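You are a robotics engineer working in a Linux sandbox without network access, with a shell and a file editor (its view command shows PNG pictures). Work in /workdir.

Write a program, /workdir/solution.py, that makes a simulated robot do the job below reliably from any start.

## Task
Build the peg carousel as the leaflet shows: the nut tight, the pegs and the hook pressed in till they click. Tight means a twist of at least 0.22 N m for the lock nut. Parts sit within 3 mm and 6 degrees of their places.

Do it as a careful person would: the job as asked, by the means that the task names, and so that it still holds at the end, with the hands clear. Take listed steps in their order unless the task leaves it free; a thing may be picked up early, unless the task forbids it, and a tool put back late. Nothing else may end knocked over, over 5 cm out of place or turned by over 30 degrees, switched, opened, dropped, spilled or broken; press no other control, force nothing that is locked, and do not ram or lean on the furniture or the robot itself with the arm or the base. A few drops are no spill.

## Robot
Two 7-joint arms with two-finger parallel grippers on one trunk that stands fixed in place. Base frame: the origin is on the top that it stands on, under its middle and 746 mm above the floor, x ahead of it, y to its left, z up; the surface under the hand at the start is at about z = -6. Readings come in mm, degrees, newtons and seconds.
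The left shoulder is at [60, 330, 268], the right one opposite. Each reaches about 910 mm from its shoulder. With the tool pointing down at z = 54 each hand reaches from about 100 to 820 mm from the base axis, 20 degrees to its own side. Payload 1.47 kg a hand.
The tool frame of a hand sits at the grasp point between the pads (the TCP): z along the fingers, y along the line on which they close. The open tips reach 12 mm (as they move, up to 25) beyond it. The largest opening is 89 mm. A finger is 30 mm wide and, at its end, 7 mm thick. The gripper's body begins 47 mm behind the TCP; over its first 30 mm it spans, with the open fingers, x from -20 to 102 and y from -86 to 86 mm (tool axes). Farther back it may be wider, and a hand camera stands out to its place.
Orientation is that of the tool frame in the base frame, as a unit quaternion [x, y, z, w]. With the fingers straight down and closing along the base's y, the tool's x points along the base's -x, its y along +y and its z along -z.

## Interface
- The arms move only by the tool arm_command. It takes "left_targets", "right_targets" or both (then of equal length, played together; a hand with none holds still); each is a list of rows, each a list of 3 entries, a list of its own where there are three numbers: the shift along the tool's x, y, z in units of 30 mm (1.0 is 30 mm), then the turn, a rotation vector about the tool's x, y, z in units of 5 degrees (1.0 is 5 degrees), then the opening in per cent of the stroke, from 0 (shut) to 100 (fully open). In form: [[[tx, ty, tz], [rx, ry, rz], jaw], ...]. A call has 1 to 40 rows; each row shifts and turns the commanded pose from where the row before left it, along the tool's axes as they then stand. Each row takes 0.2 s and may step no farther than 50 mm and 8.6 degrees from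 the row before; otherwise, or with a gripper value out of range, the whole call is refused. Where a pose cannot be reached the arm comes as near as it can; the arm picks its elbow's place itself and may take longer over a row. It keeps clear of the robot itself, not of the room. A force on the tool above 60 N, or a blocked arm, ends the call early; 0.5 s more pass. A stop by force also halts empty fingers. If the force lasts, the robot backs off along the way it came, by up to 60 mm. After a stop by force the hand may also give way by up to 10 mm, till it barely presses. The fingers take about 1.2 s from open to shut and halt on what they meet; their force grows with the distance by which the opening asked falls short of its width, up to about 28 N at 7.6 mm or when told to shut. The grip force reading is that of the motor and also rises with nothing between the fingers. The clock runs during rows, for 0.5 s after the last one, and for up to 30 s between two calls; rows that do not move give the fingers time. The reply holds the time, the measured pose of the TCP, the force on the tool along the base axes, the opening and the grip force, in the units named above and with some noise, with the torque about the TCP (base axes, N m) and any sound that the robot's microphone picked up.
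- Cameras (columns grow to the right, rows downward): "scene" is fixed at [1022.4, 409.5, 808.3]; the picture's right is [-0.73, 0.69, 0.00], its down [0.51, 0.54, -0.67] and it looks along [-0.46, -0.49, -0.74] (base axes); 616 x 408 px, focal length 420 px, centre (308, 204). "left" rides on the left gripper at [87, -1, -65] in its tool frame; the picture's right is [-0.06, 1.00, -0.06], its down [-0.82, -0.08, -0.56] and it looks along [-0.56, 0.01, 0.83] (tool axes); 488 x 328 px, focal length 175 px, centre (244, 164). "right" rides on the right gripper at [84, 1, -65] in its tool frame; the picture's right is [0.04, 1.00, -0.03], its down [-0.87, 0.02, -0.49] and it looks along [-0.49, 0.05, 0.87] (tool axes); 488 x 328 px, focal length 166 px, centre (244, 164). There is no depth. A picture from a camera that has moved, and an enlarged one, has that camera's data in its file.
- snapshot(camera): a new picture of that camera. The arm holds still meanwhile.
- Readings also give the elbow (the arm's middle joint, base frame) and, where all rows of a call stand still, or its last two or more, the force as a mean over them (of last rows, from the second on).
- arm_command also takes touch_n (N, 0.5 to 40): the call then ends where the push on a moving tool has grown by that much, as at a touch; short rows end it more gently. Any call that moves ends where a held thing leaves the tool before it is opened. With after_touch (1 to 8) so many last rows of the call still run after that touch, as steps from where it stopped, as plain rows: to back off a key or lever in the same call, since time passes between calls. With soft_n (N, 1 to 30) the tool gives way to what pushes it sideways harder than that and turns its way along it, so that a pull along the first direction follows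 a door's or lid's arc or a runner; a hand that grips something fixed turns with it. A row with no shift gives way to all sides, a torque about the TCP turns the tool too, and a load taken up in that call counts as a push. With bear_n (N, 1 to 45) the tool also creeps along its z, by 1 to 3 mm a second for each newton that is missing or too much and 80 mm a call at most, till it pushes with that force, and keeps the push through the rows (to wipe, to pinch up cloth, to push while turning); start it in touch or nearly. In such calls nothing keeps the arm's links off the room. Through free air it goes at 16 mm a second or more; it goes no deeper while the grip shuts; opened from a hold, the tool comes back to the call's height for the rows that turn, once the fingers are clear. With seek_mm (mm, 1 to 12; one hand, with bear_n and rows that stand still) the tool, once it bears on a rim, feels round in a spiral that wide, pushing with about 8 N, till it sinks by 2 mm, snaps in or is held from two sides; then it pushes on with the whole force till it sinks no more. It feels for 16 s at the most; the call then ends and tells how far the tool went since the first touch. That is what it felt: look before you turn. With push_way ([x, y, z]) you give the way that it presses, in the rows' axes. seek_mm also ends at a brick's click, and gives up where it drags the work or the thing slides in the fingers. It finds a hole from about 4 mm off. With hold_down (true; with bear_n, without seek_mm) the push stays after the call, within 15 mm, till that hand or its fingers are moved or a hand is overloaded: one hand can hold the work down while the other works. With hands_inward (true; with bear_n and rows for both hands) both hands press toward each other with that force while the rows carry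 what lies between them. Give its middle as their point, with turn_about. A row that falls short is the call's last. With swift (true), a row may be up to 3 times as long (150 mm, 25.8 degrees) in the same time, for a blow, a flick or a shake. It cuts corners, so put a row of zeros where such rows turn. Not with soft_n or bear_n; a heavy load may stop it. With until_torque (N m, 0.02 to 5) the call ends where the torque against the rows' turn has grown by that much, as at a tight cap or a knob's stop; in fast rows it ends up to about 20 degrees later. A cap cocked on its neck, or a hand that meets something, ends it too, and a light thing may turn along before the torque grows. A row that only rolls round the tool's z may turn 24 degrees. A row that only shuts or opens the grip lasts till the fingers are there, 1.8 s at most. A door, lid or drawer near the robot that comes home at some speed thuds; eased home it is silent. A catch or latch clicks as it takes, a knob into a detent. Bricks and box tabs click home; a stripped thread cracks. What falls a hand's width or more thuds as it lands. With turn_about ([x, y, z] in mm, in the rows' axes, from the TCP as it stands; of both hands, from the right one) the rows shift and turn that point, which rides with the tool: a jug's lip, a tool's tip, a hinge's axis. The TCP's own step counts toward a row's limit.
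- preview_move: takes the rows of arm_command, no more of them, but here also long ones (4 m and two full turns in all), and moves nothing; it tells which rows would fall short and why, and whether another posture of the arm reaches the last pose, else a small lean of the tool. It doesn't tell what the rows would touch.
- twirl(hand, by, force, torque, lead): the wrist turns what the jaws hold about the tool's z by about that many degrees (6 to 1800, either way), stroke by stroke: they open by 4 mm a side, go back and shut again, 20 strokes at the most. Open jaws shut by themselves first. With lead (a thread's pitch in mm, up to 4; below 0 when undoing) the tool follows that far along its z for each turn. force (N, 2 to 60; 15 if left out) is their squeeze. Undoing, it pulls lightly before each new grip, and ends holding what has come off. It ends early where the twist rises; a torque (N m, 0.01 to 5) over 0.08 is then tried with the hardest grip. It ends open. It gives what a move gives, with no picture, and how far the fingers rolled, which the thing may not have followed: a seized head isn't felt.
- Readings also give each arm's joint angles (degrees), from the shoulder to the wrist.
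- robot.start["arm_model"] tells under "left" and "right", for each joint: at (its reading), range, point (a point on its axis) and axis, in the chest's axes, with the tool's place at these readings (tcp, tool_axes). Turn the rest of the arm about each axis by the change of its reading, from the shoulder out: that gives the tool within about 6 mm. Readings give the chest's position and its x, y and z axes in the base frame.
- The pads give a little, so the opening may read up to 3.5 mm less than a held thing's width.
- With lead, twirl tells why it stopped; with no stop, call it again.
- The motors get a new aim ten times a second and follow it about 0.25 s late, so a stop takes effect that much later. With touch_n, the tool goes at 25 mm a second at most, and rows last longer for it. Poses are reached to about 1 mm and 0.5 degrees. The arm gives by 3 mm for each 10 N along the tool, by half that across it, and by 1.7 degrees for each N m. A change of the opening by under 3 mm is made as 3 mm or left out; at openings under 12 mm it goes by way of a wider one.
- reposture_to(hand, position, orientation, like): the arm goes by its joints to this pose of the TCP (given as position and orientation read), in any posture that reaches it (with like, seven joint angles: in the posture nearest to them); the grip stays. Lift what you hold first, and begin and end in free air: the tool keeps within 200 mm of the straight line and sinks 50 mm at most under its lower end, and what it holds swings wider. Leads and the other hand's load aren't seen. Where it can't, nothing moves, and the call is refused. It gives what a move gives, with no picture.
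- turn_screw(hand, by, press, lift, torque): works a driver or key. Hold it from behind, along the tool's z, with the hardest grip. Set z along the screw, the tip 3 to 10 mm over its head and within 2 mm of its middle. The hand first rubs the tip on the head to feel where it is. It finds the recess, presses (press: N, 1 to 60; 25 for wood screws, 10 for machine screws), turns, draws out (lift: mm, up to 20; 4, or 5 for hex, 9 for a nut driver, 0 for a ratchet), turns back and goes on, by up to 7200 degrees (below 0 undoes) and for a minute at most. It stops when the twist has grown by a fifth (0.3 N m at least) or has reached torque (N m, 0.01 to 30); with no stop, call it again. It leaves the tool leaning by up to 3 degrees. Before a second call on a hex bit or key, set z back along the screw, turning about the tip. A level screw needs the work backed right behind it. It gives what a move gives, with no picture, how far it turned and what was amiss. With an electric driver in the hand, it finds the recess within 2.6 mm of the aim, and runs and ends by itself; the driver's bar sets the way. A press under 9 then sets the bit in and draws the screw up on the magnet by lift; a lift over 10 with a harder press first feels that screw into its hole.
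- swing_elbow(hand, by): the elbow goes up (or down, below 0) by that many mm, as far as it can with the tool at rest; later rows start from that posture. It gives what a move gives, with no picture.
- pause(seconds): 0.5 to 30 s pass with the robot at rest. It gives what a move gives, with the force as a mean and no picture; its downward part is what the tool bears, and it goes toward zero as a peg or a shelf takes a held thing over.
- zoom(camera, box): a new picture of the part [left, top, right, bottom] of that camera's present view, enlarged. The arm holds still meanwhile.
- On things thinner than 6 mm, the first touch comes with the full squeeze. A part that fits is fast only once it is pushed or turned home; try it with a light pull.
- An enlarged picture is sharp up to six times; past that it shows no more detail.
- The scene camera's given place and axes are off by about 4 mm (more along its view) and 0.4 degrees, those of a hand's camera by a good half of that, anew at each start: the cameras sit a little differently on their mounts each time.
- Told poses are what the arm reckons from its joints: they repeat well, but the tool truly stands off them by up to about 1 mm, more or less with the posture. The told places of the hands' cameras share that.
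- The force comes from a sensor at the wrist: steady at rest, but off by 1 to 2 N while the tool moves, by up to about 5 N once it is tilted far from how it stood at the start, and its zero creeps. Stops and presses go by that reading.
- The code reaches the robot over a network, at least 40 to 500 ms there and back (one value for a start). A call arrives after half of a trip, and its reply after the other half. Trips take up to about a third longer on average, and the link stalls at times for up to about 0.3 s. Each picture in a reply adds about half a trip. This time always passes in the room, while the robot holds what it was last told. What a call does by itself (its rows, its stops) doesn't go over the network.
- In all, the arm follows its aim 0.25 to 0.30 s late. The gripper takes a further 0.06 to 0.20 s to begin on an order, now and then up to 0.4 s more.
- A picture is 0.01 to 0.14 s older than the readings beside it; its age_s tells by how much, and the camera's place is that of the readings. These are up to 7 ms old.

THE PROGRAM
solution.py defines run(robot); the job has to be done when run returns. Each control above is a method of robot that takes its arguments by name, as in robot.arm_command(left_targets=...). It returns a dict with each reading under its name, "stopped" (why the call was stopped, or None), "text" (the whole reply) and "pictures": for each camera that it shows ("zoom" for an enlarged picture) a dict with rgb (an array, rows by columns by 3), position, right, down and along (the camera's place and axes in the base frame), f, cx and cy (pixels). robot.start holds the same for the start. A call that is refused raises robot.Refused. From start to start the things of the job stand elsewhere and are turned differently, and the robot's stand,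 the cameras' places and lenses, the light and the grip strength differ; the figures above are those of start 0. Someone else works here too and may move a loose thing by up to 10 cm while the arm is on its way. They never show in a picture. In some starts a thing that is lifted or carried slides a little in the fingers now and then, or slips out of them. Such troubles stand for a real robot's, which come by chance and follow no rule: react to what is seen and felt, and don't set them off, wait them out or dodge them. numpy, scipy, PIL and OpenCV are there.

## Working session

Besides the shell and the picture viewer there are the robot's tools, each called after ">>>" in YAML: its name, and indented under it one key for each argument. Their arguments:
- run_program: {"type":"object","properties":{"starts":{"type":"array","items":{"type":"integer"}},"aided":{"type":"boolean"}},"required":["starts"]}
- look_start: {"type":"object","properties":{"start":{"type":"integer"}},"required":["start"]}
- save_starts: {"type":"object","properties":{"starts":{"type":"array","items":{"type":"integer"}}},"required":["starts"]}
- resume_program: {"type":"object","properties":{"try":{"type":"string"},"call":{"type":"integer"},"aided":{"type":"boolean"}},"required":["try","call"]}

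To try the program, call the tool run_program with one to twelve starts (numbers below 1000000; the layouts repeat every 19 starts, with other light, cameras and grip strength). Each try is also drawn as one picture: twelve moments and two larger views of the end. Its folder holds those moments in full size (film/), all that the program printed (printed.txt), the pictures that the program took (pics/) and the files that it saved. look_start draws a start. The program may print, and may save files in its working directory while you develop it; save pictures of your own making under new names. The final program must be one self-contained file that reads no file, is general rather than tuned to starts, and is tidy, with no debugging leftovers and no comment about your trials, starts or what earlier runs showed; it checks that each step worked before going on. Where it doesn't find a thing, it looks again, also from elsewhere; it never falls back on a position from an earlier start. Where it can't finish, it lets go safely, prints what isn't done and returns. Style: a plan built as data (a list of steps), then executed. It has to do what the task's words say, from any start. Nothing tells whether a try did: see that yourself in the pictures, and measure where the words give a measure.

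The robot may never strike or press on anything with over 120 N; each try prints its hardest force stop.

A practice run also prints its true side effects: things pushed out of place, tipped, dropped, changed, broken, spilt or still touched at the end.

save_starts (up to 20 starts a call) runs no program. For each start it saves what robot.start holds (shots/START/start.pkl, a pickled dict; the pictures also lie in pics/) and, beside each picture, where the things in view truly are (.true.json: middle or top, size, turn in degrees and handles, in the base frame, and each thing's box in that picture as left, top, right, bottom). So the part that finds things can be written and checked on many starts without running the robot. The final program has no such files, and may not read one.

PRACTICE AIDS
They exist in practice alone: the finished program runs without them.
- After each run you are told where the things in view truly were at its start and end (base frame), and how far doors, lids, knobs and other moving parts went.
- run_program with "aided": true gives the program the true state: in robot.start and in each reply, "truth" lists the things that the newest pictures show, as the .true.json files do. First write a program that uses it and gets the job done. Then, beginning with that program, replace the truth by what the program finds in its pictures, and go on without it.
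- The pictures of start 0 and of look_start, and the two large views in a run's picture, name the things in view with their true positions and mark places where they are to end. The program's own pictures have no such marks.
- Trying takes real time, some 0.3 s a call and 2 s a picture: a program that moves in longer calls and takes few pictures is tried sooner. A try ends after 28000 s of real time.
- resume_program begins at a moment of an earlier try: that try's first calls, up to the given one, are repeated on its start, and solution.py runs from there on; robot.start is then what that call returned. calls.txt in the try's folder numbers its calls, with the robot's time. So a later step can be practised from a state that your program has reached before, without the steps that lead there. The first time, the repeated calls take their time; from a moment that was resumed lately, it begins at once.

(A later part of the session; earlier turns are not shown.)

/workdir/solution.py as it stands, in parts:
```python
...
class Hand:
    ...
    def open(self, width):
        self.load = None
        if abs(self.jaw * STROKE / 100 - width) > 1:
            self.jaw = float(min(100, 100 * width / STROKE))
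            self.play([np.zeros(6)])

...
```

```bash
cd /workdir && cat src/h_plan.py
```

```text
# ---------------------------------------------------------------- planning grips and ways

# way: the poses from free air to the tool's pose; exit: those that lead back to free air.
Reach = namedtuple("Reach", "cost hand load opening way exit")

MOST_TILT = 66
HANDOVER_COST = 4
STANDOFF, HOVER = 55, 30
ASTRIDE = 46      # the opening with which the fingers come down round an arm's end
RAKE = (ARM, 0)   # the seat of the arm that is borrowed to rake with


def cheapest(costs, groups, each=1):
    """Indices by rising cost, with at most so many from each group."""
    order = np.lexsort((costs, groups))
    order = order[np.arange(len(order)) - np.searchsorted(groups[order], groups[order]) < each]
    return order[np.argsort(costs[order])]


def trace(way):
    """Closely spaced poses along a way, without its first."""
    return np.concatenate([line(a, b, 6)[1:] for a, b in zip(way, way[1:])])


def room(obstacles, tools, width, load=None):
    """For each tool pose, how near the gripper and its load come to the obstacles."""
    points, palm = hand_points(width)
    points = points if load is None else np.r_[points, load.skin]
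    return np.minimum(obstacles.clearance(tools, points), obstacles.clearance(tools, palm, 25) - 5)


class Planner:
    """Chooses grips, postures and ways that are clear of all that the scene holds."""

    def __init__(self, scene, hands):
        self.scene, self.hands = scene, hands

    def other(self, hand):
        return self.hands[hand is self.hands[0]]

    def by_side(self, part):
        """Both hands, first the one on the part's side."""
        return sorted(self.hands, key=lambda hand: -hand.sign * apply(inv(self.scene.board), part.middle)[0])

    def obstacles(self, hand, *but):
        return union(self.scene.things(*but), self.other(hand).shape)

    def without(self, parts):
        """A planner for the scene as it will be once these loose parts are gone."""
        cleared = copy(self.scene)
        cleared.loose = [part for part in cleared.loose if part not in parts]
        return Planner(cleared, self.hands)

    def route(self, hand, goal):
        """Two poses, above the hand and above the goal, between which the arm can swing; and its last posture."""
        obstacles, here = self.obstacles(hand), hand.pose
        least = min(0, hand.arm_room(obstacles, hand.joints[None])[0] - 3)
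        levels = self.scene.board[2, 3] + np.array([-99, 90, 150, 220, 300])
        for margin, back, level, pull in product((16, 8), (0, 90), levels, (0, 0.15, 0.3)):
            ends = [pose((hand.shoulder - T[:3, 3]) * (pull, pull, 0) * (level > T[2, 3]))
                    @ shift(z=max(level - T[2, 3], 0)) @ T for T in np.array([here, goal]) @ shift(z=-back)]
            Q, free = hand.postures(ends, obstacles)
            if np.allclose(ends[0], here):
                Q[0], free[0] = hand.joints, 1
            if free.min() <= least:
                continue
            swing = np.linspace(*Q, int(np.abs((Q[1] - Q[0]) * (20, 20, 10, 15, 8, 8, 4)).max()) + 3)
            path = np.r_[line(here, ends[0], 20), hand.chain.forward(swing)[0][1:-1], line(ends[1], goal, 20)]
            gaps = room(obstacles, path, hand.width, hand.load)
            gone = np.r_[0, np.cumsum(norm(np.diff(path[:, :3] * (60, 60, 60, 1), axis=0), axis=(1, 2)))]
            wanted = np.minimum(gaps[0] + 0.05 * gone, gaps[-1] + 0.05 * (gone[-1] - gone)).clip(max=margin) - 2
            if (gaps > wanted).all() and hand.arm_room(obstacles, swing).min() > least:
                return *ends, Q[1]
        return None

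    def vantage(self, hand, points, distance, earlier):
        """The tool pose whose camera best shows what the earlier photos show little of, or from one side only."""
        things, middle = self.scene.things(), points.mean(0)
        screens = things[things.distances(points).min(1) > -1]
        angles = lattice(range(0, 360, 30), (12, 30, 45, 58), (0, 90, 180, 270), (14, 35))
        tools = np.array([hand.facing(middle, distance, *some) for some in angles])
        obstacles = self.obstacles(hand)
        costs = hand.effort(tools, obstacles) + angles[:, 1] / 20
        usable = np.flatnonzero((costs < 9) & (obstacles.clearance(tools, hand_outposts(hand.width), 50) > 45))
        usable = usable[cheapest(costs[usable], usable // 8, 2)]
        if len(usable) == 0:
            raise Trouble(f"the {hand.side} hand has no place to look from")
        worth = np.array([hand.view(tools[k]).behind(screens).sees(points) for k in usable], float)
        sights = (tools[usable] @ hand.mount)[:, :3, 3] - middle
        for photo in earlier:
            sight = photo.T[:3, 3] - middle
            apart = arccos(sights @ sight / distance / norm(sight))
            worth *= np.where(photo.behind(screens).sees(points), 0.05 + 0.45 * (apart[:, None] / 60).clip(max=1), 1)
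        return tools[usable[np.argmax(np.log(worth.sum(1) + 1e-9) - 0.08 * costs[usable])]]

    def seating(self, hand, load, seat):
        """The pose of the part at its seat in which this hand best brings it there, if there is one."""
        if load.pinch is not load.kind.pinches[0] or arccos(-load.T[2, 2]) > load.kind.lean + 10:
            return None
        places = np.array([seat @ turn(z=spin) for spin in load.kind.spins])
        tools, obstacles = places @ inv(load.T), self.scene.things()
        costs = np.maximum(*(hand.effort(shift(z=z) @ tools, obstacles) for z in (0, load.kind.entry + 30)))
        gaps = np.minimum(*(room(obstacles, tools, load.pinch.width + extra) for extra in (0, RELEASE)))
        costs += np.where(gaps > 0.3, 2 * nearness(gaps, 4), np.inf)
        return places[costs.argmin()] if np.isfinite(costs.min()) else None

    def meeting(self, giver, load, seat):
        """Where the giver holds its load out, and the other hand's reach for a grip that can seat it."""
        taker, kind, table = self.other(giver), load.kind, grips(load.kind)
        body = union(PALM, fingers(load.pinch.width), fingers(load.pinch.width + OPENINGS[0]))
        frames = [load.T @ turn(z=spin) for spin in (range(0, 180, 30) if kind.is_round else [0])]
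        frame, grip = lattice(range(len(frames)), np.flatnonzero(table.seats)).astype(int).T
        tools = np.array(frames)[frame] @ table.tools[grip]
        opening = kind.pinches[0].width + OPENINGS[0]
        gaps = body.clearance(tools, hand_outposts(opening))
        costs = table.costs[grip] + arccos(-table.tools[grip, 2, 2]) / 20 + 3 * nearness(gaps, 8) + 99 * (gaps < 2)
        tried = 0
        for k in cheapest(costs, 10000 * frame + table.groups[grip])[:30]:
            taken = Part(kind, inv(table.tools[grip[k]]), kind.pinches[0])
            path = line(tools[k] @ shift(z=-STANDOFF), tools[k], 12)
            if room(body, path, opening).min() < 2 or room(body, tools[k], taken.pinch.width)[0] < 2:
                continue
            tried += 1
            if tried < 9 and self.seating(taker, taken, seat) is not None:
                place = self.meeting_place(giver, load, path)
                if place is not None:
                    return place, Reach(costs[k], taker, taken, opening, place @ path[[0, -1]], [])
        return None

    def meeting_place(self, giver, load, path):
        """A pose of the giver, low and beside the carousel, at which the taker can follow a path in its frame."""
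        taker, board, things = self.other(giver), self.scene.board, self.scene.things()
        across = Rotation.align_vectors([(0, giver.sign, 0)], [path[0, :3, 2] - (0, 0, 1)])[0].as_matrix()
        turns = np.array([turn(z=yaw) @ turn(x=tilt) @ turn(y=roll) @ pose(axes=across)
                          for yaw, tilt, roll in product((-50, -25, 0, 25, 50), (-25, 0, 25), range(0, 360, 20))])
        turns = turns[(turns[:, 2, 2] < 0.2) & ((turns @ path[0])[:, 2, 2] < 0.2)]
        spots = lattice((-160, 160), (-90, 0), (20, 70, 130))
        places = np.concatenate([pose(spot) @ turns for spot in apply(board, spots)])
        costs = giver.effort(places, things) + (places[:, 2, 3] - board[2, 3]) / 80
        for hand, T in ((taker, path[0]), (taker, path[-1]), (giver, shift(z=-STANDOFF))):
            best = np.argsort(costs)[:len(costs) // 2]
            places, costs = places[best], costs[best] + hand.effort(places[best] @ T, things) / 2
        for place in places[np.argsort(costs)[:np.isfinite(costs).sum()]]:
            if (room(things, [place, place @ shift(z=-STANDOFF)], 50, load).min() > 15
                    and room(things, place @ path[[0, -1]], 50).min() > 15
                    and taker.postures(place @ path[-1], giver.shape_at(place, giver.postures(place, things)[0][0]))[1] > 7):
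                return place
        return None

    def reaches(self, hand, part, allowed=True):
        """The ways in which a hand can take a part up with the grips allowed, best first."""
        kind, table, obstacles = part.kind, grips(part.kind), self.scene.things(part)
        spins = [0]
        if kind.is_round:
            lying = heading(part.T[2]) + np.array([0, -12, 12, -25, 25, -40, 40])
            spins = lying if abs(part.T[2, 2]) < 0.9 else range(0, 180, 15)
        frames = [[part.T @ turn(z=spin)] * len(kind.pinches) for spin in spins]
        frames.insert(0, [levelled(frames[0][0], pinch) for pinch in kind.pinches])
        tools = np.array(frames)[:, table.pinches] @ table.tools
        frame, grip = np.nonzero((arccos(-tools[..., 2, 2]) < MOST_TILT) & allowed)
        tools, groups = tools[frame, grip], 10000 * frame + table.groups[grip]
        near = obstacles[obstacles.distances(part.middle)[:, 0] < 160]
        gaps = np.zeros(len(tools))
        for index, pinch in enumerate(kind.pinches):
            for points in (hand_outposts(pinch.width)[:8:3], hand_outposts(pinch.width + OPENINGS[-1])):
                some = (table.pinches[grip] == index) & (gaps >= 0)
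                gaps[some] = near.clearance(tools[some], points, 6) - 1
        free = np.flatnonzero(gaps > 0)
        costs = table.costs[grip] + arccos(-tools[:, 2, 2]) / 30 + 2 * nearness(gaps, 3) + 2 * (frame == 0)
        free = free[cheapest(costs[free], groups[free], 3)]
        costs[free] += hand.effort(tools[free], obstacles)
        exits = self.exits(part, obstacles)
        for k in sorted(free[np.isfinite(costs[free])], key=costs.__getitem__)[:60]:
            load = Part(kind, inv(table.tools[grip[k]]), kind.pinches[table.pinches[grip[k]]])
            found = self.ways(hand, tools[k], load.pinch.width, part, obstacles, exits)
            if found:
                yield Reach(costs[k], hand, load, *found)

    def exits(self, part, obstacles):
        """The series of shifts by which a part itself can come away: straight up, or first a little up and aside."""
        gaps = obstacles.distances(part.skin).min(1)
        touching, around = obstacles[(gaps > -2) & (gaps < 1.5)], obstacles[(gaps >= 1.5) & (gaps < 120)]
        sideways = [(self.scene.board @ turn(z=yaw))[:3, 0] for yaw in range(0, 360, 45) if not part.racked]
        series = [[(0, 0, 70)]] + [[(0, 0, z), far * way + (0, 0, z), far * way + (0, 0, 70)]
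                                   for far, way, z in product((20, 45, 75), sideways, (4, 23))]
        free = []
        for shifts in series:
            path = trace([pose()] + [pose(step) for step in shifts])
            if around.clearance(path, part.skin).min() > 0.5 and (
                    part.racked or touching.clearance(path, part.skin).min() > -2.5):
                free.append(shifts)
        return free

    def ways(self, hand, tool, width, part, obstacles, exits):
        """The opening, the way in and the way out for a grip, if it has them."""
        def first_free(series, things, opening):
            for shifts in series:
                way = np.array([tool] + [pose(step) @ tool for step in shifts])
                path = trace(way)
                if (things.clearance(path, hand_outposts(opening)).min() > 0.7 and room(things, path, opening).min() > 0.7
                        and np.isfinite(hand.effort(way, obstacles)).all()):
                    return way
            return None

        for opening in (min(width + extra, int(STROKE)) for extra in OPENINGS):
            if room(obstacles, tool, opening)[0] > 0.9 and room(obstacles, tool, width)[0] > 0.9:
                way_in = first_free([[-70 * tool[:3, 2]], [(0, 0, 70)], *exits], union(obstacles, part.bulk), opening)
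                way_out = None if way_in is None else first_free(exits, obstacles, width)
                if way_out is not None:
                    return opening, way_in[::-1], way_out[1:]
        return None

    def pick(self, part, seat=None):
        """The best reach for a part: to seat it with the same hand, else with the other, else to lay it elsewhere."""
        table, fallback = grips(part.kind), None
        for hand in self.by_side(part):
            best = next(self.reaches(hand, part), None)
            fallback = fallback or best
            if best and seat is None:
                break
            if best:
                direct = next((reach for reach in islice(self.reaches(hand, part, table.seats), 25)
                               if self.seating(hand, reach.load, seat) is not None), None)
                if direct and direct.cost < best.cost + HANDOVER_COST:
                    return direct
                passed = next((reach for reach in islice(self.reaches(hand, part, table.passes), 5)
                               if self.meeting(hand, reach.load, seat)), None)
                if passed or direct:
                    return passed or direct
        return fallback

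    def easiest(self, parts):
        """Of parts of one kind, the one to take next: upright arms first, but lying pegs while there is most room."""
        order = sorted(parts, key=lambda part: (part.misses // 2, round(part.T[2, 2]) * (-1 if part.kind is ARM else 1)))
        return next((part for part in order if self.pick(part)), order[0])

    def in_the_way(self, part, means):
        """Of the fewest near neighbours without which the means would get at a part, one that can be taken up."""
        gaps = {other: other.bulk.distance(part.skin, 110).min() + 40 * other.racked for other in self.scene.loose}
        near = sorted((other for other in gaps if gaps[other] < 110 and other is not part), key=gaps.get)[:7]
        if not means(self.without(near), part):
            return None
        group = next((near[:count] for count in range(len(near)) if means(self.without(near[:count]), part)), near)
        return next((other for other in reversed(group) if self.pick(other)), None)

    def pulls(self, part):
        """Level shifts that bring a part farther into the open, best first."""
        board, solids, things, found = self.scene.board, self.scene.solids, self.scene.things(part), []
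        column = np.r_[part.skin, part.skin + (0, 0, 45)]
        for yaw, far in product(range(0, 360, 30), (35, 55, 80)):
            pull = far * (board @ turn(z=yaw))[:3, 0]
            before, after = (solids[len(GROUND.poses):].distance(column + step, 30).mean() for step in (0, pull))
            tracks = np.linspace(part.skin, part.skin + pull, far // 4) + (0, 0, 3)
            stuck, bumped = ((shape.distance(tracks).min(0) < 0).mean() for shape in (solids, things))
            brink = apply(inv(board), part.skin + pull)[:, 1].min() - TABLE_EDGE
            found.append((before - after + 80 * stuck + 8 * bumped + far / 12 + 60 * nearness(brink, 70), pull))
        return [pull for cost, pull in sorted(found, key=lambda item: item[0])[:10] if cost < 10]

    def stroke(self, hand, load, part):
        """The way on which the shut fingers, or the tenon of an arm in them, come down behind a part to draw it along.

        It leads over the end of the stroke, over its start and down, and then along the stroke.
        """
        board, things, width = self.scene.board, self.scene.things(part), load.pinch.width if load else 0
        prongs = [shift(z=ARM.entry) @ inv(load.T)] if load else [on_tiptoe(tilt, 0) for tilt in (0, -25, 25, -45, 45)]
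        holds = np.array([pose(axes=board[:3, :3]) @ turn(z=yaw) @ prong for prong in prongs for yaw in range(0, 360, 15)])
        efforts = hand.effort(pose(part.middle) @ holds, things) + arccos(-holds[:, 2, 2]) / 30
        spots = lattice(range(-60, 61, 3), range(-60, 61, 3), (TABLE_TOP + 1.3, MAT_TOP + 1.3))
        spots = apply(board, spots + apply(inv(board), part.middle) * (1, 1, 0))
        spots = spots[self.scene.things().distance(spots + (0, 0, 6)) > 7]
        points = np.r_[hand_outposts(width), load.skin[::3]] if load else hand_outposts(width)
        for pull in self.pulls(part):
            ahead = spots[:, None] + np.outer(range(8, 25, 2), pull / norm(pull))
            depths = np.minimum(*(part.bulk.distance(ahead + (0, 0, z)) for z in (2.5, 7))).min(1)
            spot, hold = np.nonzero(np.outer(depths < -1.5, np.isfinite(efforts)))
            costs = efforts[hold] + np.abs(np.cross(spots[spot] - part.middle, pull)[:, 2]) / norm(pull) / 6
            tools = holds[hold]
            tools[:, :3, 3] += spots[spot]
            gaps = np.minimum(self.scene.things()[len(GROUND.poses):].clearance(tools, points, 4),
                              4 * things.clearance(pose(pull) @ tools, points, 4))
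            free = np.flatnonzero(gaps > 1.5)
            for k, lift in product(free[cheapest((costs - gaps)[free], hold[free], 3)][:25], (80, 24, 17)):
                way = np.array([shift(z=z) @ pose(along * pull) @ tools[k]
                                for along, z in ((1, 90), (1, lift), (0, lift), (0, 0), (1, 0), (1, 90))])
                if (room(things, trace(way), width, load).min() > 0.7 and room(part.bulk, trace(way[:4]), width, load).min() > 1.5
                        and np.isfinite(hand.effort(way, things)).all()):
                    return way[:5]
        return None

    def raking(self, part):
        """A hand and its stroke to rake a part out; and, if fingers will not do, its reach for an arm to rake with."""
        for hand in self.by_side(part):
            way = self.stroke(hand, None, part)
            if way is not None:
                return hand, way, None
        if RAKE in self.scene.built and (NUT, 0) not in self.scene.built:
            hand = self.by_side(part)[0]
            for reach in islice(self.reaches(hand, self.scene.built[RAKE], grips(ARM).pinches == 1), 0, 12, 3):
                way = self.stroke(hand, reach.load, part)
                if way is not None:
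                    return hand, way, reach
        return None

    def resting(self, hand, load):
        """A tool pose that lays the load on a free spot of the mat."""
        kind, board, things = load.kind, self.scene.board, self.scene.things()
        lays = []
        for stance, spin in product(kind.stances, kind.spins if kind.is_round else [0]):
            T = stance @ turn(z=spin) @ pose(-kind.middle)
            pointing = (T @ inv(load.T))[:3, 2]
            askew = max(arccos(-pointing[2]) - 55, 0)
            T = turn(y=askew) @ turn(z=-heading(pointing)) @ T
            tool = shift(z=MAT_TOP - apply(T, kind.skin)[:, 2].min()) @ T @ inv(load.T)
            drop = max(1 - GROUND.clearance(tool, hand_outposts(load.pinch.width))[0], 0)
            cost = drop + apply(tool, load.middle)[2] + arccos(-tool[2, 2]) / 15 + 2 * askew * (kind is HOOK)
            lays.append((cost, shift(z=drop) @ tool))
        spots = lattice(range(-270, 291, 20), range(-100, 101, 20), [0])
        free = things[len(GROUND.poses):].distance(apply(board, spots + (0, 0, MAT_TOP + 15)), 80)
        free = np.minimum(free, JIG.distance(spots, 80))
        spots, free = spots[np.argsort(-free)[:40]], -np.sort(-free)[:40]
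        for _, lay in sorted(lays, key=lambda item: item[0])[:3]:
            tools = np.array([board @ pose(spot) @ turn(z=yaw) @ lay for spot in spots for yaw in range(0, 360, 30)])
            gaps = things[len(GROUND.poses):].clearance(tools, np.r_[load.skin[::4], hand_outposts(50)], 30)
            costs = hand.effort(tools, things) - np.repeat(free, 12) / 20 - gaps / 5
            for k in np.argsort(costs)[:10]:
                path = line(shift(z=4) @ tools[k], shift(z=20) @ tools[k] @ shift(z=-STANDOFF), 10)
                if np.isfinite(costs[k]) and room(things, path, load.pinch.width + RELEASE, load).min() > 2:
                    return tools[k]
        raise Trouble(f"there is no free spot for the {kind.name}")

    def bearing(self, hand, part, obstacles):
        """A cost, and the stand (hand, part, tool pose) in which the shut fingertips rest on a part from above."""
        spot, width, angles = (0, 0, 12), 0, lattice(range(0, 360, 15), (0, -15, 15, -30, 30))
        if part.kind is HOOK:
            spot, width, angles = (0, 0, 22.5), 6, lattice(HOOK.spins, [0])
        if part.kind is ARM:
            spot, angles = (17, 0, 8), lattice(range(0, 360, 20), (-35, 35, -50, 50))
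        top = pose(apply(part.T, spot)) @ turn(z=heading(part.T[:, 0]))
        tools = np.array([top @ turn(z=spin) @ on_tiptoe(tilt, width) for spin, tilt in angles])
        outward, across = (top[:2, 3] - origin[:2] for origin in (hand.shoulder, self.scene.hub[:, 3]))
        costs = np.maximum(*(hand.effort(shift(z=z) @ tools, obstacles) for z in (0, HOVER))) + np.abs(angles[:, 1]) / 8
        costs += np.abs(tools[:, :2, 1] @ outward) / norm(outward) - tools[:, :2, 0] @ across / 200 + norm(outward) / 100
        costs[room(obstacles, tools, width) < 2] = np.inf
        return costs.min(), (hand, part, tools[costs.argmin()])

    def holding_down(self, part, busy, tool):
        """The same for the other hand, while the busy one works round a pose."""
        body = busy.shape_at(tool, busy.postures(tool, self.scene.things())[0][0])
        taken = [body.at(pose(offset)) for offset in lattice((-15, 15), (-15, 15), (-HOVER, HOVER))]
        return self.bearing(self.other(busy), part, union(self.scene.things(part), *taken))

    def pressing(self, part, counterparts):
        """The stands of the hands: one on any of the counterparts, to hold it down, and then one on the part."""
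        options = []
        for hand in self.hands:
            cost, stand = self.bearing(hand, part, self.scene.things(part))
            for counterpart in counterparts:
                extra, hold = self.holding_down(counterpart, hand, stand[2])
                options.append((cost + extra / 2 - norm(counterpart.middle - part.middle) / 15, [hold, stand]))
            if not counterparts:
                options.append((cost, [stand]))
        cost, stands = min(options, key=lambda option: option[0])
        if not np.isfinite(cost):
            raise Trouble(f"no hand can press the {part.kind.name}")
        note(1, 'pressing', [(hand.side, round(arccos(-tool[2, 2]))) for hand, _, tool in stands], cost)
        return stands

    def screwing(self):
        """The hand that turns the nut and its pose at the middle of a stroke; the other's pose astride an arm's end."""
        scene, options = self.scene, []
        sweep = union(disc(114, (95, 175)), disc(64, (55, 350))).at(scene.hub)
        for hand in self.hands:
            outward = heading(scene.hub[:3, 3] - hand.shoulder)
            middle = pose(scene.built[NUT, 0].T[:3, 3] + (0, 0, 5 + tip(36))) @ turn(z=outward + 180) @ DOWN
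            turning = hand.effort(middle, scene.things())[0] + norm(middle[:3, 3] - hand.shoulder) / 200
            for arm in scene.arms.values():
                tools = np.array([arm.T @ shift(EYES[1], 0, 4) @ DOWN @ turn(y=tilt) @ shift(z=-12) @ turn(z=flip)
                                  for tilt, flip in product((40, 50, 60, 68), (0, 180))])
                gaps = np.minimum(room(sweep, tools, 40), 4 * room(scene.things(arm), tools, 40))
                costs = np.maximum(*(self.other(hand).effort(tools @ shift(z=-z), union(sweep, scene.things()))
                                     for z in (0, STANDOFF))) + np.where(gaps > 4, 4 * nearness(gaps, 16), np.inf)
                options.append((turning + costs.min(), hand, middle, tools[costs.argmin()]))
        cost, *choice = min(options, key=lambda option: option[0])
        if not np.isfinite(cost):
            raise Trouble("no hand can steady the carousel")
        return choice

    def straightening(self, spoke):
        """One hand's stand across the hub from an arm; the other's pose astride its outer eye, in its seat's frame."""
        scene, options = self.scene, []
        things = scene.things(scene.arms[spoke], scene.built[RED, spoke])
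        for hand, tilt, flip in product(self.hands, (0, 20, 40), (0, 180)):
            astride = shift(EYES[1], 0, 1) @ DOWN @ turn(y=tilt) @ shift(z=-tip(25)) @ turn(z=flip)
            way = scene.seat(ARM, spoke) @ line(astride, astride @ shift(z=-STANDOFF), 30)
            gap = room(things, way, ASTRIDE).min()
            cost = hand.effort(way, things).max() + norm(way[0, :3, 3] - hand.shoulder) / 60 + tilt / 15
            if gap > 4 and np.isfinite(cost):
                options.append((cost + 4 * nearness(gap, 15), hand, astride, way[0]))
        for _, hand, astride, tool in sorted(options, key=lambda option: option[0]):
            cost, hold = min((self.holding_down(scene.arms[(spoke + k) % 6], hand, tool) for k in (2, 3, 4)),
                             key=lambda option: option[0])
            if np.isfinite(cost):
                return hold, astride
        raise Trouble("the hands cannot get at the arm")
```

```bash
cd /workdir && sed -n 1,270p src/i_cell.py
```

```text
# ---------------------------------------------------------------- the robot at work

# Areas of the board, as ranges of x and y: its two halves, and the nooks in which a part can hide.
HALVES = (((-30, 420), (-205, 240)), ((-460, 30), (-205, 240)))
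NOOKS = (((-140, 140), (-140, 140)), ((140, 360), (-110, 30)), ((140, 360), (40, 210)))
NUT_STROKE, TIGHT = 240, 0.22
TAPS = [shift(x, y) for x, y in ((0, 0), (1.1, 0), (-0.6, 1), (-0.6, -1), (0.6, 1), (-1.1, 0), (0.6, -1), (0, 0))]
WIGGLE = [angle * np.eye(6)[axis] for axis in (4, 3, 5, 4) for angle in (2, 0, -2, -2, 0, 2)]


class Cell:
    """Both hands, and what they can do."""

    def __init__(self, robot):
        self.link = Link(robot)
        self.hands = [Hand(self.link, side) for side in ("left", "right")]
        self.scene = self.planner = None
        self.expected = sum(kind.count for kind in KINDS)

    def set_board(self, board):
        """Begins the scene. Until the table has been surveyed, the room over it and round the leaflet is kept clear."""
        leaflet = glimpse_leaflet(board, self.link.robot.start["pictures"]["scene"])
        self.scene = Scene(board, [box(900, 900, (TABLE_TOP, 0)).at(board)]
                           + [leaflet.at(pose(x * board[:3, 0])) for x in (-15, 15)])
        self.planner = Planner(self.scene, self.hands)
        for hand in self.hands:
            hand.walls = BEYOND.at(board)

    # ------------------------------------------------------------ moving

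    def travel(self, hand, goal):
        """Takes a hand to a pose in free air; if need be, by way of the air over the hub or of its post."""
        hand.leave()
        hand.aim, overhead = goal, pose(self.scene.board[:3, 3] + (0, 0, 170), goal[:3, :3])
        if not self.swing(hand, goal) and not any(self.swing(hand, via) and self.swing(hand, goal)
                                                  for via in (overhead, self.post(hand))):
            raise Trouble(f"the {hand.side} arm has no free way")

    def swing(self, hand, goal):
        """Swings an arm to a pose; tells whether there was a way."""
        if norm(untwist(inv(hand.pose) @ goal)) > 12:
            route = self.planner.route(hand, goal)
            if route is None:
                return False
            hand.settle(route[0], 6)
            hand.jump(*route[1:])
        hand.settle(goal, 3)
        return True

    def post(self, hand):
        """The pose, out of the other hand's way, from which a hand watches the carousel."""
        things, angles = self.scene.things(), lattice((490, 450, 410), (78, 66, 90, 102), (58, 50, 42))
        tools = np.array([hand.facing(self.scene.board[:3, 3], *some) for some in angles * (1, hand.sign, 1)])
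        gaps = np.minimum(hand.postures(tools, things)[1], room(things, tools, hand.width) / 2)
        return tools[np.argmin(np.abs(angles - angles[0]) @ (0.03, 0.05, 0.1) + 8 * nearness(gaps, 8) + 99 * (gaps <= 0))]

    def retire(self, hand):
        """Takes a hand to its post. If it has no way there, the other goes first, or else it feels its way a little."""
        other, post = self.planner.other(hand), self.post(hand)
        hand.leave()
        if not (self.swing(hand, post) or self.swing(other, self.post(other)) and self.swing(hand, post)):
            toward = (post - hand.pose)[:3, 3]
            hand.move(pose(60 * toward / max(norm(toward), 60)) @ hand.pose, touch_n=5)
        self.travel(hand, post)

    def come_in(self, hand):
        """Brings a hand in that is near or past the table's end; from past it, high over what may stand there."""
        board = self.scene.board
        here = inv(board) @ hand.pose
        x, y, z = here[:3, 3]
        if x > 500:
            hand.open(0)
            over = [(700, z, 0, 0), (700, max(z, 400), 10, 0), (680, 530, 30, 0), (470, 520, 20, 40)]
            for x, z, tilt, yaw in over if x > 595 else [(480, z, 0, 0)]:
                hand.settle(board @ shift(x, y, z) @ turn(y=-tilt) @ turn(z=-yaw) @ pose(axes=here[:3, :3]), 6, touch_n=6)

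    def make_way(self, hand):
        self.retire(self.planner.other(hand))

    def stand_clear(self):
        for hand in self.hands:
            hand.leave()
        for hand in sorted(self.hands, key=lambda hand: -hand.sign * hand.pose[1, 3]):
            self.retire(hand)

    # ------------------------------------------------------------ looking

    def find_hub(self):
        """Looks for the hub's white top, from where the hands are and then from farther out."""
        middle = np.array([550, 0, -6 - TABLE_TOP])
        for ahead, hand in product((0, 70, 70), self.hands):
            if hand.sign * hand.pose[1, 3] < 420:
                hand.settle(shift(ahead, 0.3 * ahead * hand.sign) @ hand.pose, 3)
            photo = hand.photograph(middle[None], margin=1000)
            quality, board = spot_hub(photo, middle, 380, 2, range(60, 120, 10))
            note(1, 'hub spotted', quality, board[:3, 3])
            if quality > 0.78:
                self.set_board(board)
                self.come_in(self.hands[0])
                return self.stand_clear()
        raise Trouble("the hub is not in view")

    def calibrate(self):
        """Fits the hub's pose, and the errors of both cameras and both arms, to pictures from many sides."""
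        near, sightings = self.scene.hub[:3, 3], []
        for k, hand in enumerate(self.hands):
            outward, whites = heading(near - hand.shoulder), []
            views = [hand.facing(near, distance, outward + hand.sign * azimuth, polar)
                     for distance, azimuth, polar in ((230, 120, 55), (180, 110, 20), (230, 0, -15), (180, -110, 20))]
            for view in views + [self.post(hand)]:
                if np.isfinite(hand.effort(view, self.scene.things())[0]):
                    self.travel(hand, view)
                    photo = hand.photograph(near[None], margin=55)
                    T, white, quality = measure_hub(photo, near)
                    note(2, 'sighting', quality)
                    if quality > 0.75:
                        sightings.append((k, photo.T, inv(photo.T) @ T))
                        whites.append(white)
            if len(whites) < 3:
                raise Trouble(f"the {hand.side} camera does not show the hub clearly")
            hand.white = np.median(whites, 0)

        def unpack(x):
            return pose(x[:3]) @ turn(z=x[3]), [(pose(v[:3]), twist(v[3:])) for v in x[4:].reshape(2, 9)]

        def misfit(x):
            board, errors = unpack(x)
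            left = np.array([untwist(inv(board) @ errors[k][0] @ camera @ errors[k][1] @ seen)
                             for k, camera, seen in sightings])
            left[:, 5] = wrap(left[:, 5], 60)
            return np.r_[(left / (0.4, 0.4, 0.4, 0.5, 0.5, 0.15)).ravel(),
                         x[4:] / np.tile((0.5, 0.5, 0.5, 2, 2, 6, 0.25, 0.25, 0.25), 2)]

        first = sightings[0][1] @ sightings[0][2]
        fit = least_squares(misfit, np.r_[first[:3, 3], heading(first[:, 0]), np.zeros(18)])
        note(1, 'calibrated', fit.x, fit.fun.std())
        board, errors = unpack(fit.x)
        self.set_board(board)
        for hand, error in zip(self.hands, errors):
            hand.arm_error, hand.camera_error = error

    def look(self, hand, points, distance, count, tiles=1):
        """Photos of the points from several sides."""
        self.make_way(hand)
        hand.leave()
        hand.open(STROKE)
        photos = []
        for _ in range(3 * count):
            try:
                self.travel(hand, self.planner.vantage(hand, points, distance, photos))
            except Trouble:
                note(1, 'TROUBLE vantage')
                hand.shunned += [hand.aim] * 3
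                continue
            photos.append(hand.photograph(points, tiles, 25))
            if len(photos) == count:
                return photos
        raise Trouble(f"the {hand.side} hand has too few places to look from")

    def watch(self, points):
        """A photo of the points by each hand, from where it is."""
        return [hand.photograph(points).behind(self.planner.other(hand).shape) for hand in self.hands]

    def inspect(self):
        self.scene.inspect(self.watch(np.concatenate([arm.skin for arm in self.scene.arms.values()])))

    def survey(self, *areas):
        """Looks over areas of the board, checks the loose parts known there and finds the others."""
        scene, albums, is_first = self.scene, [], len(areas) > 1
        for area in areas:
            low, high = np.transpose(area)
            hand, size = self.hands[int(sum(area[0]) < 0)], norm(high - low)
            floor = apply(scene.board, lattice(*np.linspace(low + 25, high - 25, 15).T, [MAT_TOP + 8]))
            albums.append(self.look(hand, floor[scene.jig.distance(floor) > 2], 130 + 0.4 * size, 4, 1 + int(size > 400)))
            if hand.wood is None:
                hand.white, hand.wood = learn_palette(scene.board, [photo.behind(scene.jig) for photo in albums[-1]])
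            for photo in albums[-1]:
                photo.white, photo.wood = hand.white, hand.wood
        if is_first:
            photos = sum(albums, [])
            scene.furniture = [find_leaflet(scene.board, photos)]
            scene.furniture += find_cloth(scene.board, [photo.behind(scene.solids) for photo in photos])
        for area, photos in zip(areas, albums):
            region = box(*area, 200).at(scene.board)
            for part in [part for part in scene.loose if region.distance(part.middle) < 0]:
                scene.confirm(part, photos)
            photos = [photo.behind(scene.things(*scene.loose)) for photo in photos]
            note(1, 'survey', area, keep=(area, photos, scene))
            scene.loose += find_racked(scene.board, photos, scene.parts)
            for kind in (HOOK, ARM, YELLOW, RED, NUT):
                scene.loose += search(kind, scene, area, photos)
        note(1, 'found', [sum(part.kind is kind for part in scene.parts) for kind in KINDS])

    def survey_round(self, part):
        x, y, _ = apply(inv(self.scene.board), part.middle)
        self.survey(((x - 140, x + 140), np.clip((y - 140, y + 140), *HALVES[0][1])))

    def take_stock(self, kind):
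        """Searches on as long as a part has gone missing or none of this kind is at hand."""
        scene = self.scene
        for area in NOOKS + HALVES:
            if len(scene.parts) < self.expected or not any(part.kind is kind for part in scene.loose):
                self.survey(area)
        self.expected = len(scene.parts)

    def follow(self, part, photos, **options):
        """Updates a loose part's pose and tells how it has changed."""
        before = part.T
        if not self.scene.confirm(part, photos, **options):
            self.survey_round(part)
            raise Trouble(f"the {part.kind.name} is no longer where it was seen")
        return part.T @ inv(before)

    def examine(self, part):
        """Takes a close look at a part that lies about."""
        if not part.racked:
            self.follow(part, self.look(self.planner.by_side(part)[0], part.skin[::4], 210, 2))

    def check_seat(self, part, spoke):
        """Tells whether a part sits in its seat, and if so counts it as built in."""
        scene, kind = self.scene, part.kind
        photos = self.watch(np.r_[part.skin, scene.hub_corners])
        T = scene.refit(part, photos, slack=(2, 2, 4, 3, 3, 4), shape=kind.top)
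        if T is None or abs(T[2, 3] - part.T[2, 3]) > 4:
            return False
        scene.built[kind, spoke], part.racked = part, True
        scene.inspect(photos)
        return True

    def check_grip(self, hand, photos):
        """Measures how the load lies in the fingers."""
        load, tool = hand.load, hand.pose
        play = 5 if load.pinch.is_round else 1
        T = self.scene.refit(Part(load.kind, tool @ load.T), photos, slack=(5, 0.6, 5, play, 15, play),
                             reaches=(9, 7, 5, 3, 2, 1.5, 1), pivot=tool @ pose((load.T @ load.pinch.frame)[:3, 3]))
        if T is None:
            raise Trouble(f"the {load.kind.name} does not lie in the fingers as it was taken")
        load.T = inv(tool) @ T

    # ------------------------------------------------------------ handling

    def take(self, part, reach):
        """Picks a loose part up, and returns the hand that holds it."""
        hand, middle = reach.hand, part.middle
        note(1, 'take', part.kind.name, apply(inv(self.scene.board), middle), hand.side, 'cost', reach.cost, 'w', reach.load.pinch.width, reach.opening, 'tilt', arccos(-reach.way[-1][2, 2]), len(reach.way), len(reach.exit), truth=part)
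        part.misses += 1
        self.make_way(hand)
        self.travel(hand, reach.way[0])
        hand.open(reach.opening)
        change = self.follow(part, [hand.photograph(part.skin)], slack=(4, 4, 0.05, 0.05, 0.05, 6), pivot=pose(middle))
        if norm(part.middle - middle) > 5:
            raise Trouble(f"the {part.kind.name} has been moved")
        hand.enter(change @ reach.way)
        hand.grasp(part, reach.load.pinch)
        self.scene.loose.remove(part)
        hand.exit = list(change @ reach.exit)
        hand.leave()
        return hand

    def fetch(self, part, seat=None):
        """Looks at a part and picks it up; if it lies badly, frees it instead."""
        self.examine(part)
        reach = self.planner.pick(part, seat)
        if reach is None or (part.misses > 2 and not part.racked):
            part.misses = 0 if reach else part.misses + 1
            self.free(part)
        return self.take(part, reach)
```

```bash
cd /workdir && sed -n 271,530p src/i_cell.py
```

```text
    def free(self, part):
        """Does one thing toward getting at a part: lays a neighbour aside, or rakes the part into the open."""
        planner, name = self.planner, part.kind.name
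        neighbour = planner.in_the_way(part, Planner.pick)
        raking = None if neighbour else planner.raking(part)
        if raking:
            self.rake(part, *raking)
            raise Trouble(f"the {name} had to be raked out first")
        neighbour = neighbour or planner.in_the_way(part, Planner.raking)
        if neighbour is None:
            raise Trouble(f"the fingers cannot get at the {name}")
        self.examine(neighbour)
        reach = planner.pick(neighbour)
        if reach:
            self.put_down(self.take(neighbour, reach))
        raise Trouble(f"a {neighbour.kind.name} lay in the way of the {name}")

    def rake(self, part, hand, way, reach):
        """Draws a part along with the shut fingers, or with an arm borrowed from the hub."""
        note(1, 'rake', part.kind.name, hand.side, bool(reach), (inv(self.scene.board) @ way)[2:, :3, 3])
        if reach:
            arm = self.scene.built.pop(RAKE)
            self.scene.loose.append(arm)
            self.take(arm, reach)
            self.check_grip(hand, self.watch(apply(hand.pose, hand.load.skin)))
            way = way @ reach.load.T @ inv(hand.load.T)
        self.make_way(hand)
        self.travel(hand, way[0])
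        if not reach:
            hand.open(0)
        hand.enter(way[:4])
        hand.move(way[4], touch_n=6)
        hand.exit[0] = way[1] @ inv(way[4]) @ hand.pose
        hand.leave()
        if reach:
            self.put_down(hand)
        self.survey_round(part)

    def hand_over(self, giver, seat):
        """Passes the load to the other hand, which takes it so that it can seat it."""
        load, meeting = giver.load, self.planner.meeting(giver, giver.load, seat)
        if meeting is None:
            raise Trouble(f"the {load.kind.name} has to be taken anew")
        place, reach = meeting
        taker, planned = reach.hand, Part(load.kind, place @ load.T)
        note(1, 'handover', apply(inv(self.scene.board), place[:3, 3]), place[:3, 2], reach.way[0][:3, 2], reach.cost)
        self.travel(giver, place)
        taker.open(reach.opening)
        self.travel(taker, reach.way[0])
        self.check_grip(giver, self.watch(planned.skin))
        part = Part(load.kind, giver.pose @ load.T)
        way = part.T @ inv(planned.T) @ reach.way
        if room(giver.shape, way, reach.opening).min() < 0:
            raise Trouble(f"the {load.kind.name} has slid too far to be passed on")
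        taker.enter(way)
        taker.grasp(part, reach.load.pinch)
        giver.open(load.pinch.width + OPENINGS[0])
        taker.exit, giver.exit = [], [giver.pose @ shift(z=-STANDOFF)]
        giver.leave()
        return taker

    def put_down(self, hand):
        """Lays the load on a free spot of the mat."""
        hand.leave()
        self.make_way(hand)
        load, tool = hand.load, self.planner.resting(hand, hand.load)
        self.travel(hand, shift(z=20) @ tool @ shift(z=-STANDOFF))
        hand.exit = [hand.pose]
        if not hand.move(shift(z=8) @ tool, touch_n=3):
            hand.move(shift(z=-1) @ tool, touch_n=3)
        self.scene.loose.append(Part(load.kind, hand.pose @ load.T))
        hand.open(load.pinch.width + OPENINGS[0])
        hand.leave()

    def insert(self, hand, spoke):
        """Lowers the load into its seat and lets it go."""
        scene, load, kind = self.scene, hand.load, hand.load.kind
        place = self.planner.seating(hand, load, scene.seat(kind, spoke))
        if place is None:
            raise Trouble(f"the {kind.name} cannot be seated as it is held")
        spin, clicks = inv(scene.seat(kind, spoke)) @ place, self.link.clicks

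        def above(height):
            return shift(z=height) @ scene.seat(kind, spoke) @ spin @ inv(load.T)

        def height():
            return (hand.pose @ load.T - scene.seat(kind, spoke))[2, 3]

        self.make_way(hand)
        self.travel(hand, above(kind.entry + 36))
        hand.move(above(kind.entry + 18), touch_n=5)
        photos = self.watch(np.r_[apply(hand.pose, load.skin), apply(place, kind.skin), scene.hub_corners])
        self.check_grip(hand, photos)
        scene.inspect([photo.behind(load.bulk.at(hand.pose)) for photo in photos])
        hand.exit = [above(max(kind.entry, 15) + HOVER)]
        for aside in TAPS:
            hand.settle(aside @ above(kind.entry + 3), 0.35, touch_n=4)
            hand.move(aside @ above(-0.5), touch_n=4)
            note(1, 'lowered', height(), (hand.pose @ load.T - scene.seat(kind, spoke))[:2, 3], hand.reading('contact_force'))
            if height() < 0.6 * kind.entry:
                break
        down = (-hand.pose[2, :3]).tolist()
        if height() > 2:
            hand.play(np.zeros((5, 6)), bear_n=9, push_way=down, **({"seek_mm": 3} if height() > 0.6 * kind.entry else {}))
            note(1, 'sought', height(), (hand.pose @ load.T - scene.seat(kind, spoke))[:2, 3])
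        if 2 < height() < kind.entry - 4:
            hand.play(WIGGLE, bear_n=14, push_way=down)
            note(1, 'wiggled', height(), (hand.pose @ load.T - scene.seat(kind, spoke))[:2, 3])
        if height() > 4:
            raise Trouble(f"the {kind.name} does not go into its seat")
        hand.open(load.pinch.width + RELEASE)
        hand.leave()
        if not self.check_seat(Part(kind, scene.seat(kind, spoke) @ spin, clicked=self.link.clicks > clicks), spoke):
            raise Trouble(f"the {kind.name} does not sit in its seat")

    # ------------------------------------------------------------ the steps of the job

    def place(self, kind, spoke=0):
        """Fetches a part and sets it into its seat, unless it is there already."""
        scene = self.scene
        if len(scene.parts) < self.expected and (kind, spoke) not in scene.built:
            self.stand_clear()
            self.check_seat(Part(kind, scene.seat(kind, spoke)), spoke)
        if (kind, spoke) in scene.built:
            return
        self.take_stock(kind)
        wanted, seat = [part for part in scene.loose if part.kind is kind], scene.seat(kind, spoke)
        if not wanted:
            raise Trouble(f"no {kind.name} is to be seen")
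        hand = self.fetch(self.planner.easiest(wanted), seat)
        if self.planner.seating(hand, hand.load, seat) is None:
            hand = self.hand_over(hand, seat)
        self.insert(hand, spoke)

    def uncover(self):
        """Frees the parts that lie too far under the rack for the fingers, while an arm can still serve as a rake."""
        scene = self.scene
        self.place(*RAKE)
        self.take_stock(NUT)
        for part in scene.loose:
            if not part.racked and scene.jig.distance(part.skin + (0, 0, 48)).min() < 0:
                self.examine(part)
                if not self.planner.without(scene.loose).pick(part):
                    self.free(part)

    def tighten(self):
        """One hand keeps the carousel from turning while the other screws the nut down and twists it tight."""
        scene, nut = self.scene, self.scene.built[NUT, 0]
        hand, middle, astride = self.planner.screwing()
        helper = self.planner.other(hand)
        note(1, 'screwing', hand.side, arccos(-astride[2, 2]), apply(inv(scene.board), astride[:3, 3]))
        self.make_way(hand)
        self.travel(hand, shift(z=HOVER) @ middle @ turn(z=-NUT_STROKE / 2))
        self.travel(helper, astride @ shift(z=-STANDOFF))
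        helper.open(38)
        helper.enter([helper.pose, astride])
        helper.open(26.5)
        hand.exit, met = [hand.pose], False
        left = (nut.T[2, 3] - scene.hub[2, 3] - NUT_HOME) / LEAD * 360
        while not met and left > -900:
            start = middle @ turn(z=-NUT_STROKE / 2)
            hand.open(46)
            hand.roll(-NUT_STROKE / 2 - untwist(inv(middle) @ hand.pose)[5], 24)
            hand.settle(start, 1, touch_n=5)
            zero = hand.reading("torque")[2]
            hand.open(0)
            if abs(hand.width - 35) > 3:
                raise Trouble("the fingers do not hold the nut by its knob")
            met = hand.roll(NUT_STROKE, 24 if left > 2 * NUT_STROKE else 6, bear_n=3, until_torque=0.12)
            left -= NUT_STROKE
            middle[2, 3] = hand.pose[2, 3]
            note(1, 'stroke', left, middle[2, 3] - scene.hub[2, 3] - 5 - tip(36), helper.reading('contact_force'))
        tight = hand.wrench(1.45 * TIGHT, zero) > 1.15 * TIGHT
        hand.open(46)
        helper.open(38)
        hand.exit = [shift(z=HOVER) @ hand.pose]
        self.stand_clear()
        photos = self.watch(apply(scene.hub, lattice((-120, 120), (-120, 120), [0])))
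        nut.T = scene.hub @ shift(z=NUT_HOME + 1)
        scene.inspect(photos)
        T = scene.refit(nut, photos, slack=(1, 1, 6, 0.1, 0.1, 0.1))
        if T is not None:
            nut.T = T
        if not tight or nut.T[2, 3] - scene.hub[2, 3] > NUT_HOME + 2:
            raise Trouble("the nut is not down and tight")

    def press(self, kind, spoke=0):
        """Presses a part in with the fingertips till it clicks. Outer pegs would tip the carousel: it is held down."""
        scene, part = self.scene, self.scene.built[kind, spoke]
        if part.clicked:
            return
        stands = self.planner.pressing(part, [scene.built[YELLOW, (spoke + k) % 6] for k in (2, 3, 4) if kind is RED])
        if len(stands) == 1:
            self.make_way(stands[0][0])
        else:
            self.stand_clear()
        planned = [rest.T for _, rest, _ in stands]
        for hand, _, tool in stands:
            self.travel(hand, shift(z=HOVER + 45 * (kind is HOOK)) @ tool)
            hand.open(22 * (kind is HOOK))
        self.inspect()
        clicks = self.link.clicks
        for (hand, rest, tool), before in zip(stands, planned):
            tool = pose(rest.T[:3, 3] - before[:3, 3]) @ tool
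            hand.rest_on(tool, 14 * (rest is not part))
        for force in (16, 28, 40):
            hand.move(pose(45 * hand.plumb) @ hand.pose, touch_n=force)
            note(1, 'pressed', force, (hand.pose - tool)[:3, 3], [h.reading('contact_force') for h in self.hands])
            part.clicked = self.link.clicks > clicks
            if part.clicked:
                break
        hand.open(22 * (kind is HOOK))
        for hand, _, _ in reversed(stands):
            hand.leave()
        if not part.clicked:
            raise Trouble(f"the {kind.name} did not click")

    def straighten(self, spoke):
        """Sets an arm straight in its socket: the fingers shut where its end belongs, while the hub is held down."""
        scene = self.scene
        self.stand_clear()
        self.inspect()
        if scene.askew(spoke) < 1:
            return
        (holder, _, tool), astride = self.planner.straightening(spoke)
        hand = self.planner.other(holder)
        holder.open(0)
        hand.open(ASTRIDE)
        self.travel(hand, scene.seat(ARM, spoke) @ astride @ shift(z=-STANDOFF))
        self.travel(holder, shift(z=HOVER) @ tool)
        holder.rest_on(tool, 18)
        self.inspect()
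        note(1, 'straighten', spoke, hand.side, arccos(-astride[2, 2]), heading(scene.hub[:, 0]), np.array([scene.askew(k) for k in range(6)]))
        hand.enter([hand.pose, scene.seat(ARM, spoke) @ astride])
        hand.open(0)
        hand.open(ASTRIDE)
        scene.arms[spoke].T = scene.seat(ARM, spoke)
        self.stand_clear()
        self.inspect()
        note(1, 'straightened', heading(scene.hub[:, 0]), np.array([scene.askew(k) for k in range(6)]))
        if scene.askew(spoke) > 1.5:
            raise Trouble("the arm is not yet straight")

    def recover(self):
        """After a trouble: both hands back to free air, and empty."""
        for hand in sorted(self.hands, key=lambda hand: hand.load is not None):
            hand.shunned.append(hand.aim)
            if hand.load is None and hand.jaw == 0 and hand.width > 2:
                hand.open(hand.width + OPENINGS[0])
            hand.leave()
        for hand in self.hands:
            if hand.load:
                self.put_down(hand)
```

```bash
cd /workdir && cat dev/build.py && python dev/build.py final && wc -l solution.py && grep -nE "note\(|traceback|open\(['\"]|pickle|truth|TODO|start ?[0-9]|layout" solution.py | head; python -m pyflakes solution.py 2>&1 | head; awk 'length>130{print FILENAME": "FNR": "length}' solution.py | head -20; python -c "import ast;ast.parse(open('solution.py').read())"
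```

```text
"""build.py [final] [stop=N] [resume=RUN:STEP] [extra=FILE]"""
import sys,glob,re,pickle,base64
A=dict(a.split('=') if '=' in a else (a,1) for a in sys.argv[1:])
s=''.join(open(f).read() for f in sorted(glob.glob('/workdir/src/*.py')))
def records(f):
    with open(f,'rb') as h:
        while True:
            try: yield pickle.load(h)
            except EOFError: return
if 'final' in A: s=re.sub(r'\n *note\(.*','',s)
else:
    res=None
    if 'resume' in A:
        r,k=A['resume'].split(':'); rec=[x for x in records(glob.glob('/workdir/runs/%s/states.bin'%r)[0]) if x[0]==int(k)][-1]
        res=base64.b64encode(pickle.dumps(rec)); print('resume',r,'call',rec[1])
    s+='\nSTRICT=%s'%A.get('strict',0)+'\nSTOP=%s\nRESUME=%r\n'%(A.get('stop',999),res)+open('/workdir/dev/tail.py').read()
    if 'extra' in A: s+=open(A['extra']).read()
compile(s,'solution.py','exec'); open('/workdir/solution.py','w').write(s); print(len(s.splitlines()),'lines')
2161 lines
2161 solution.py
python3.13: No module named pyflakes
solution.py: 264: 131
```

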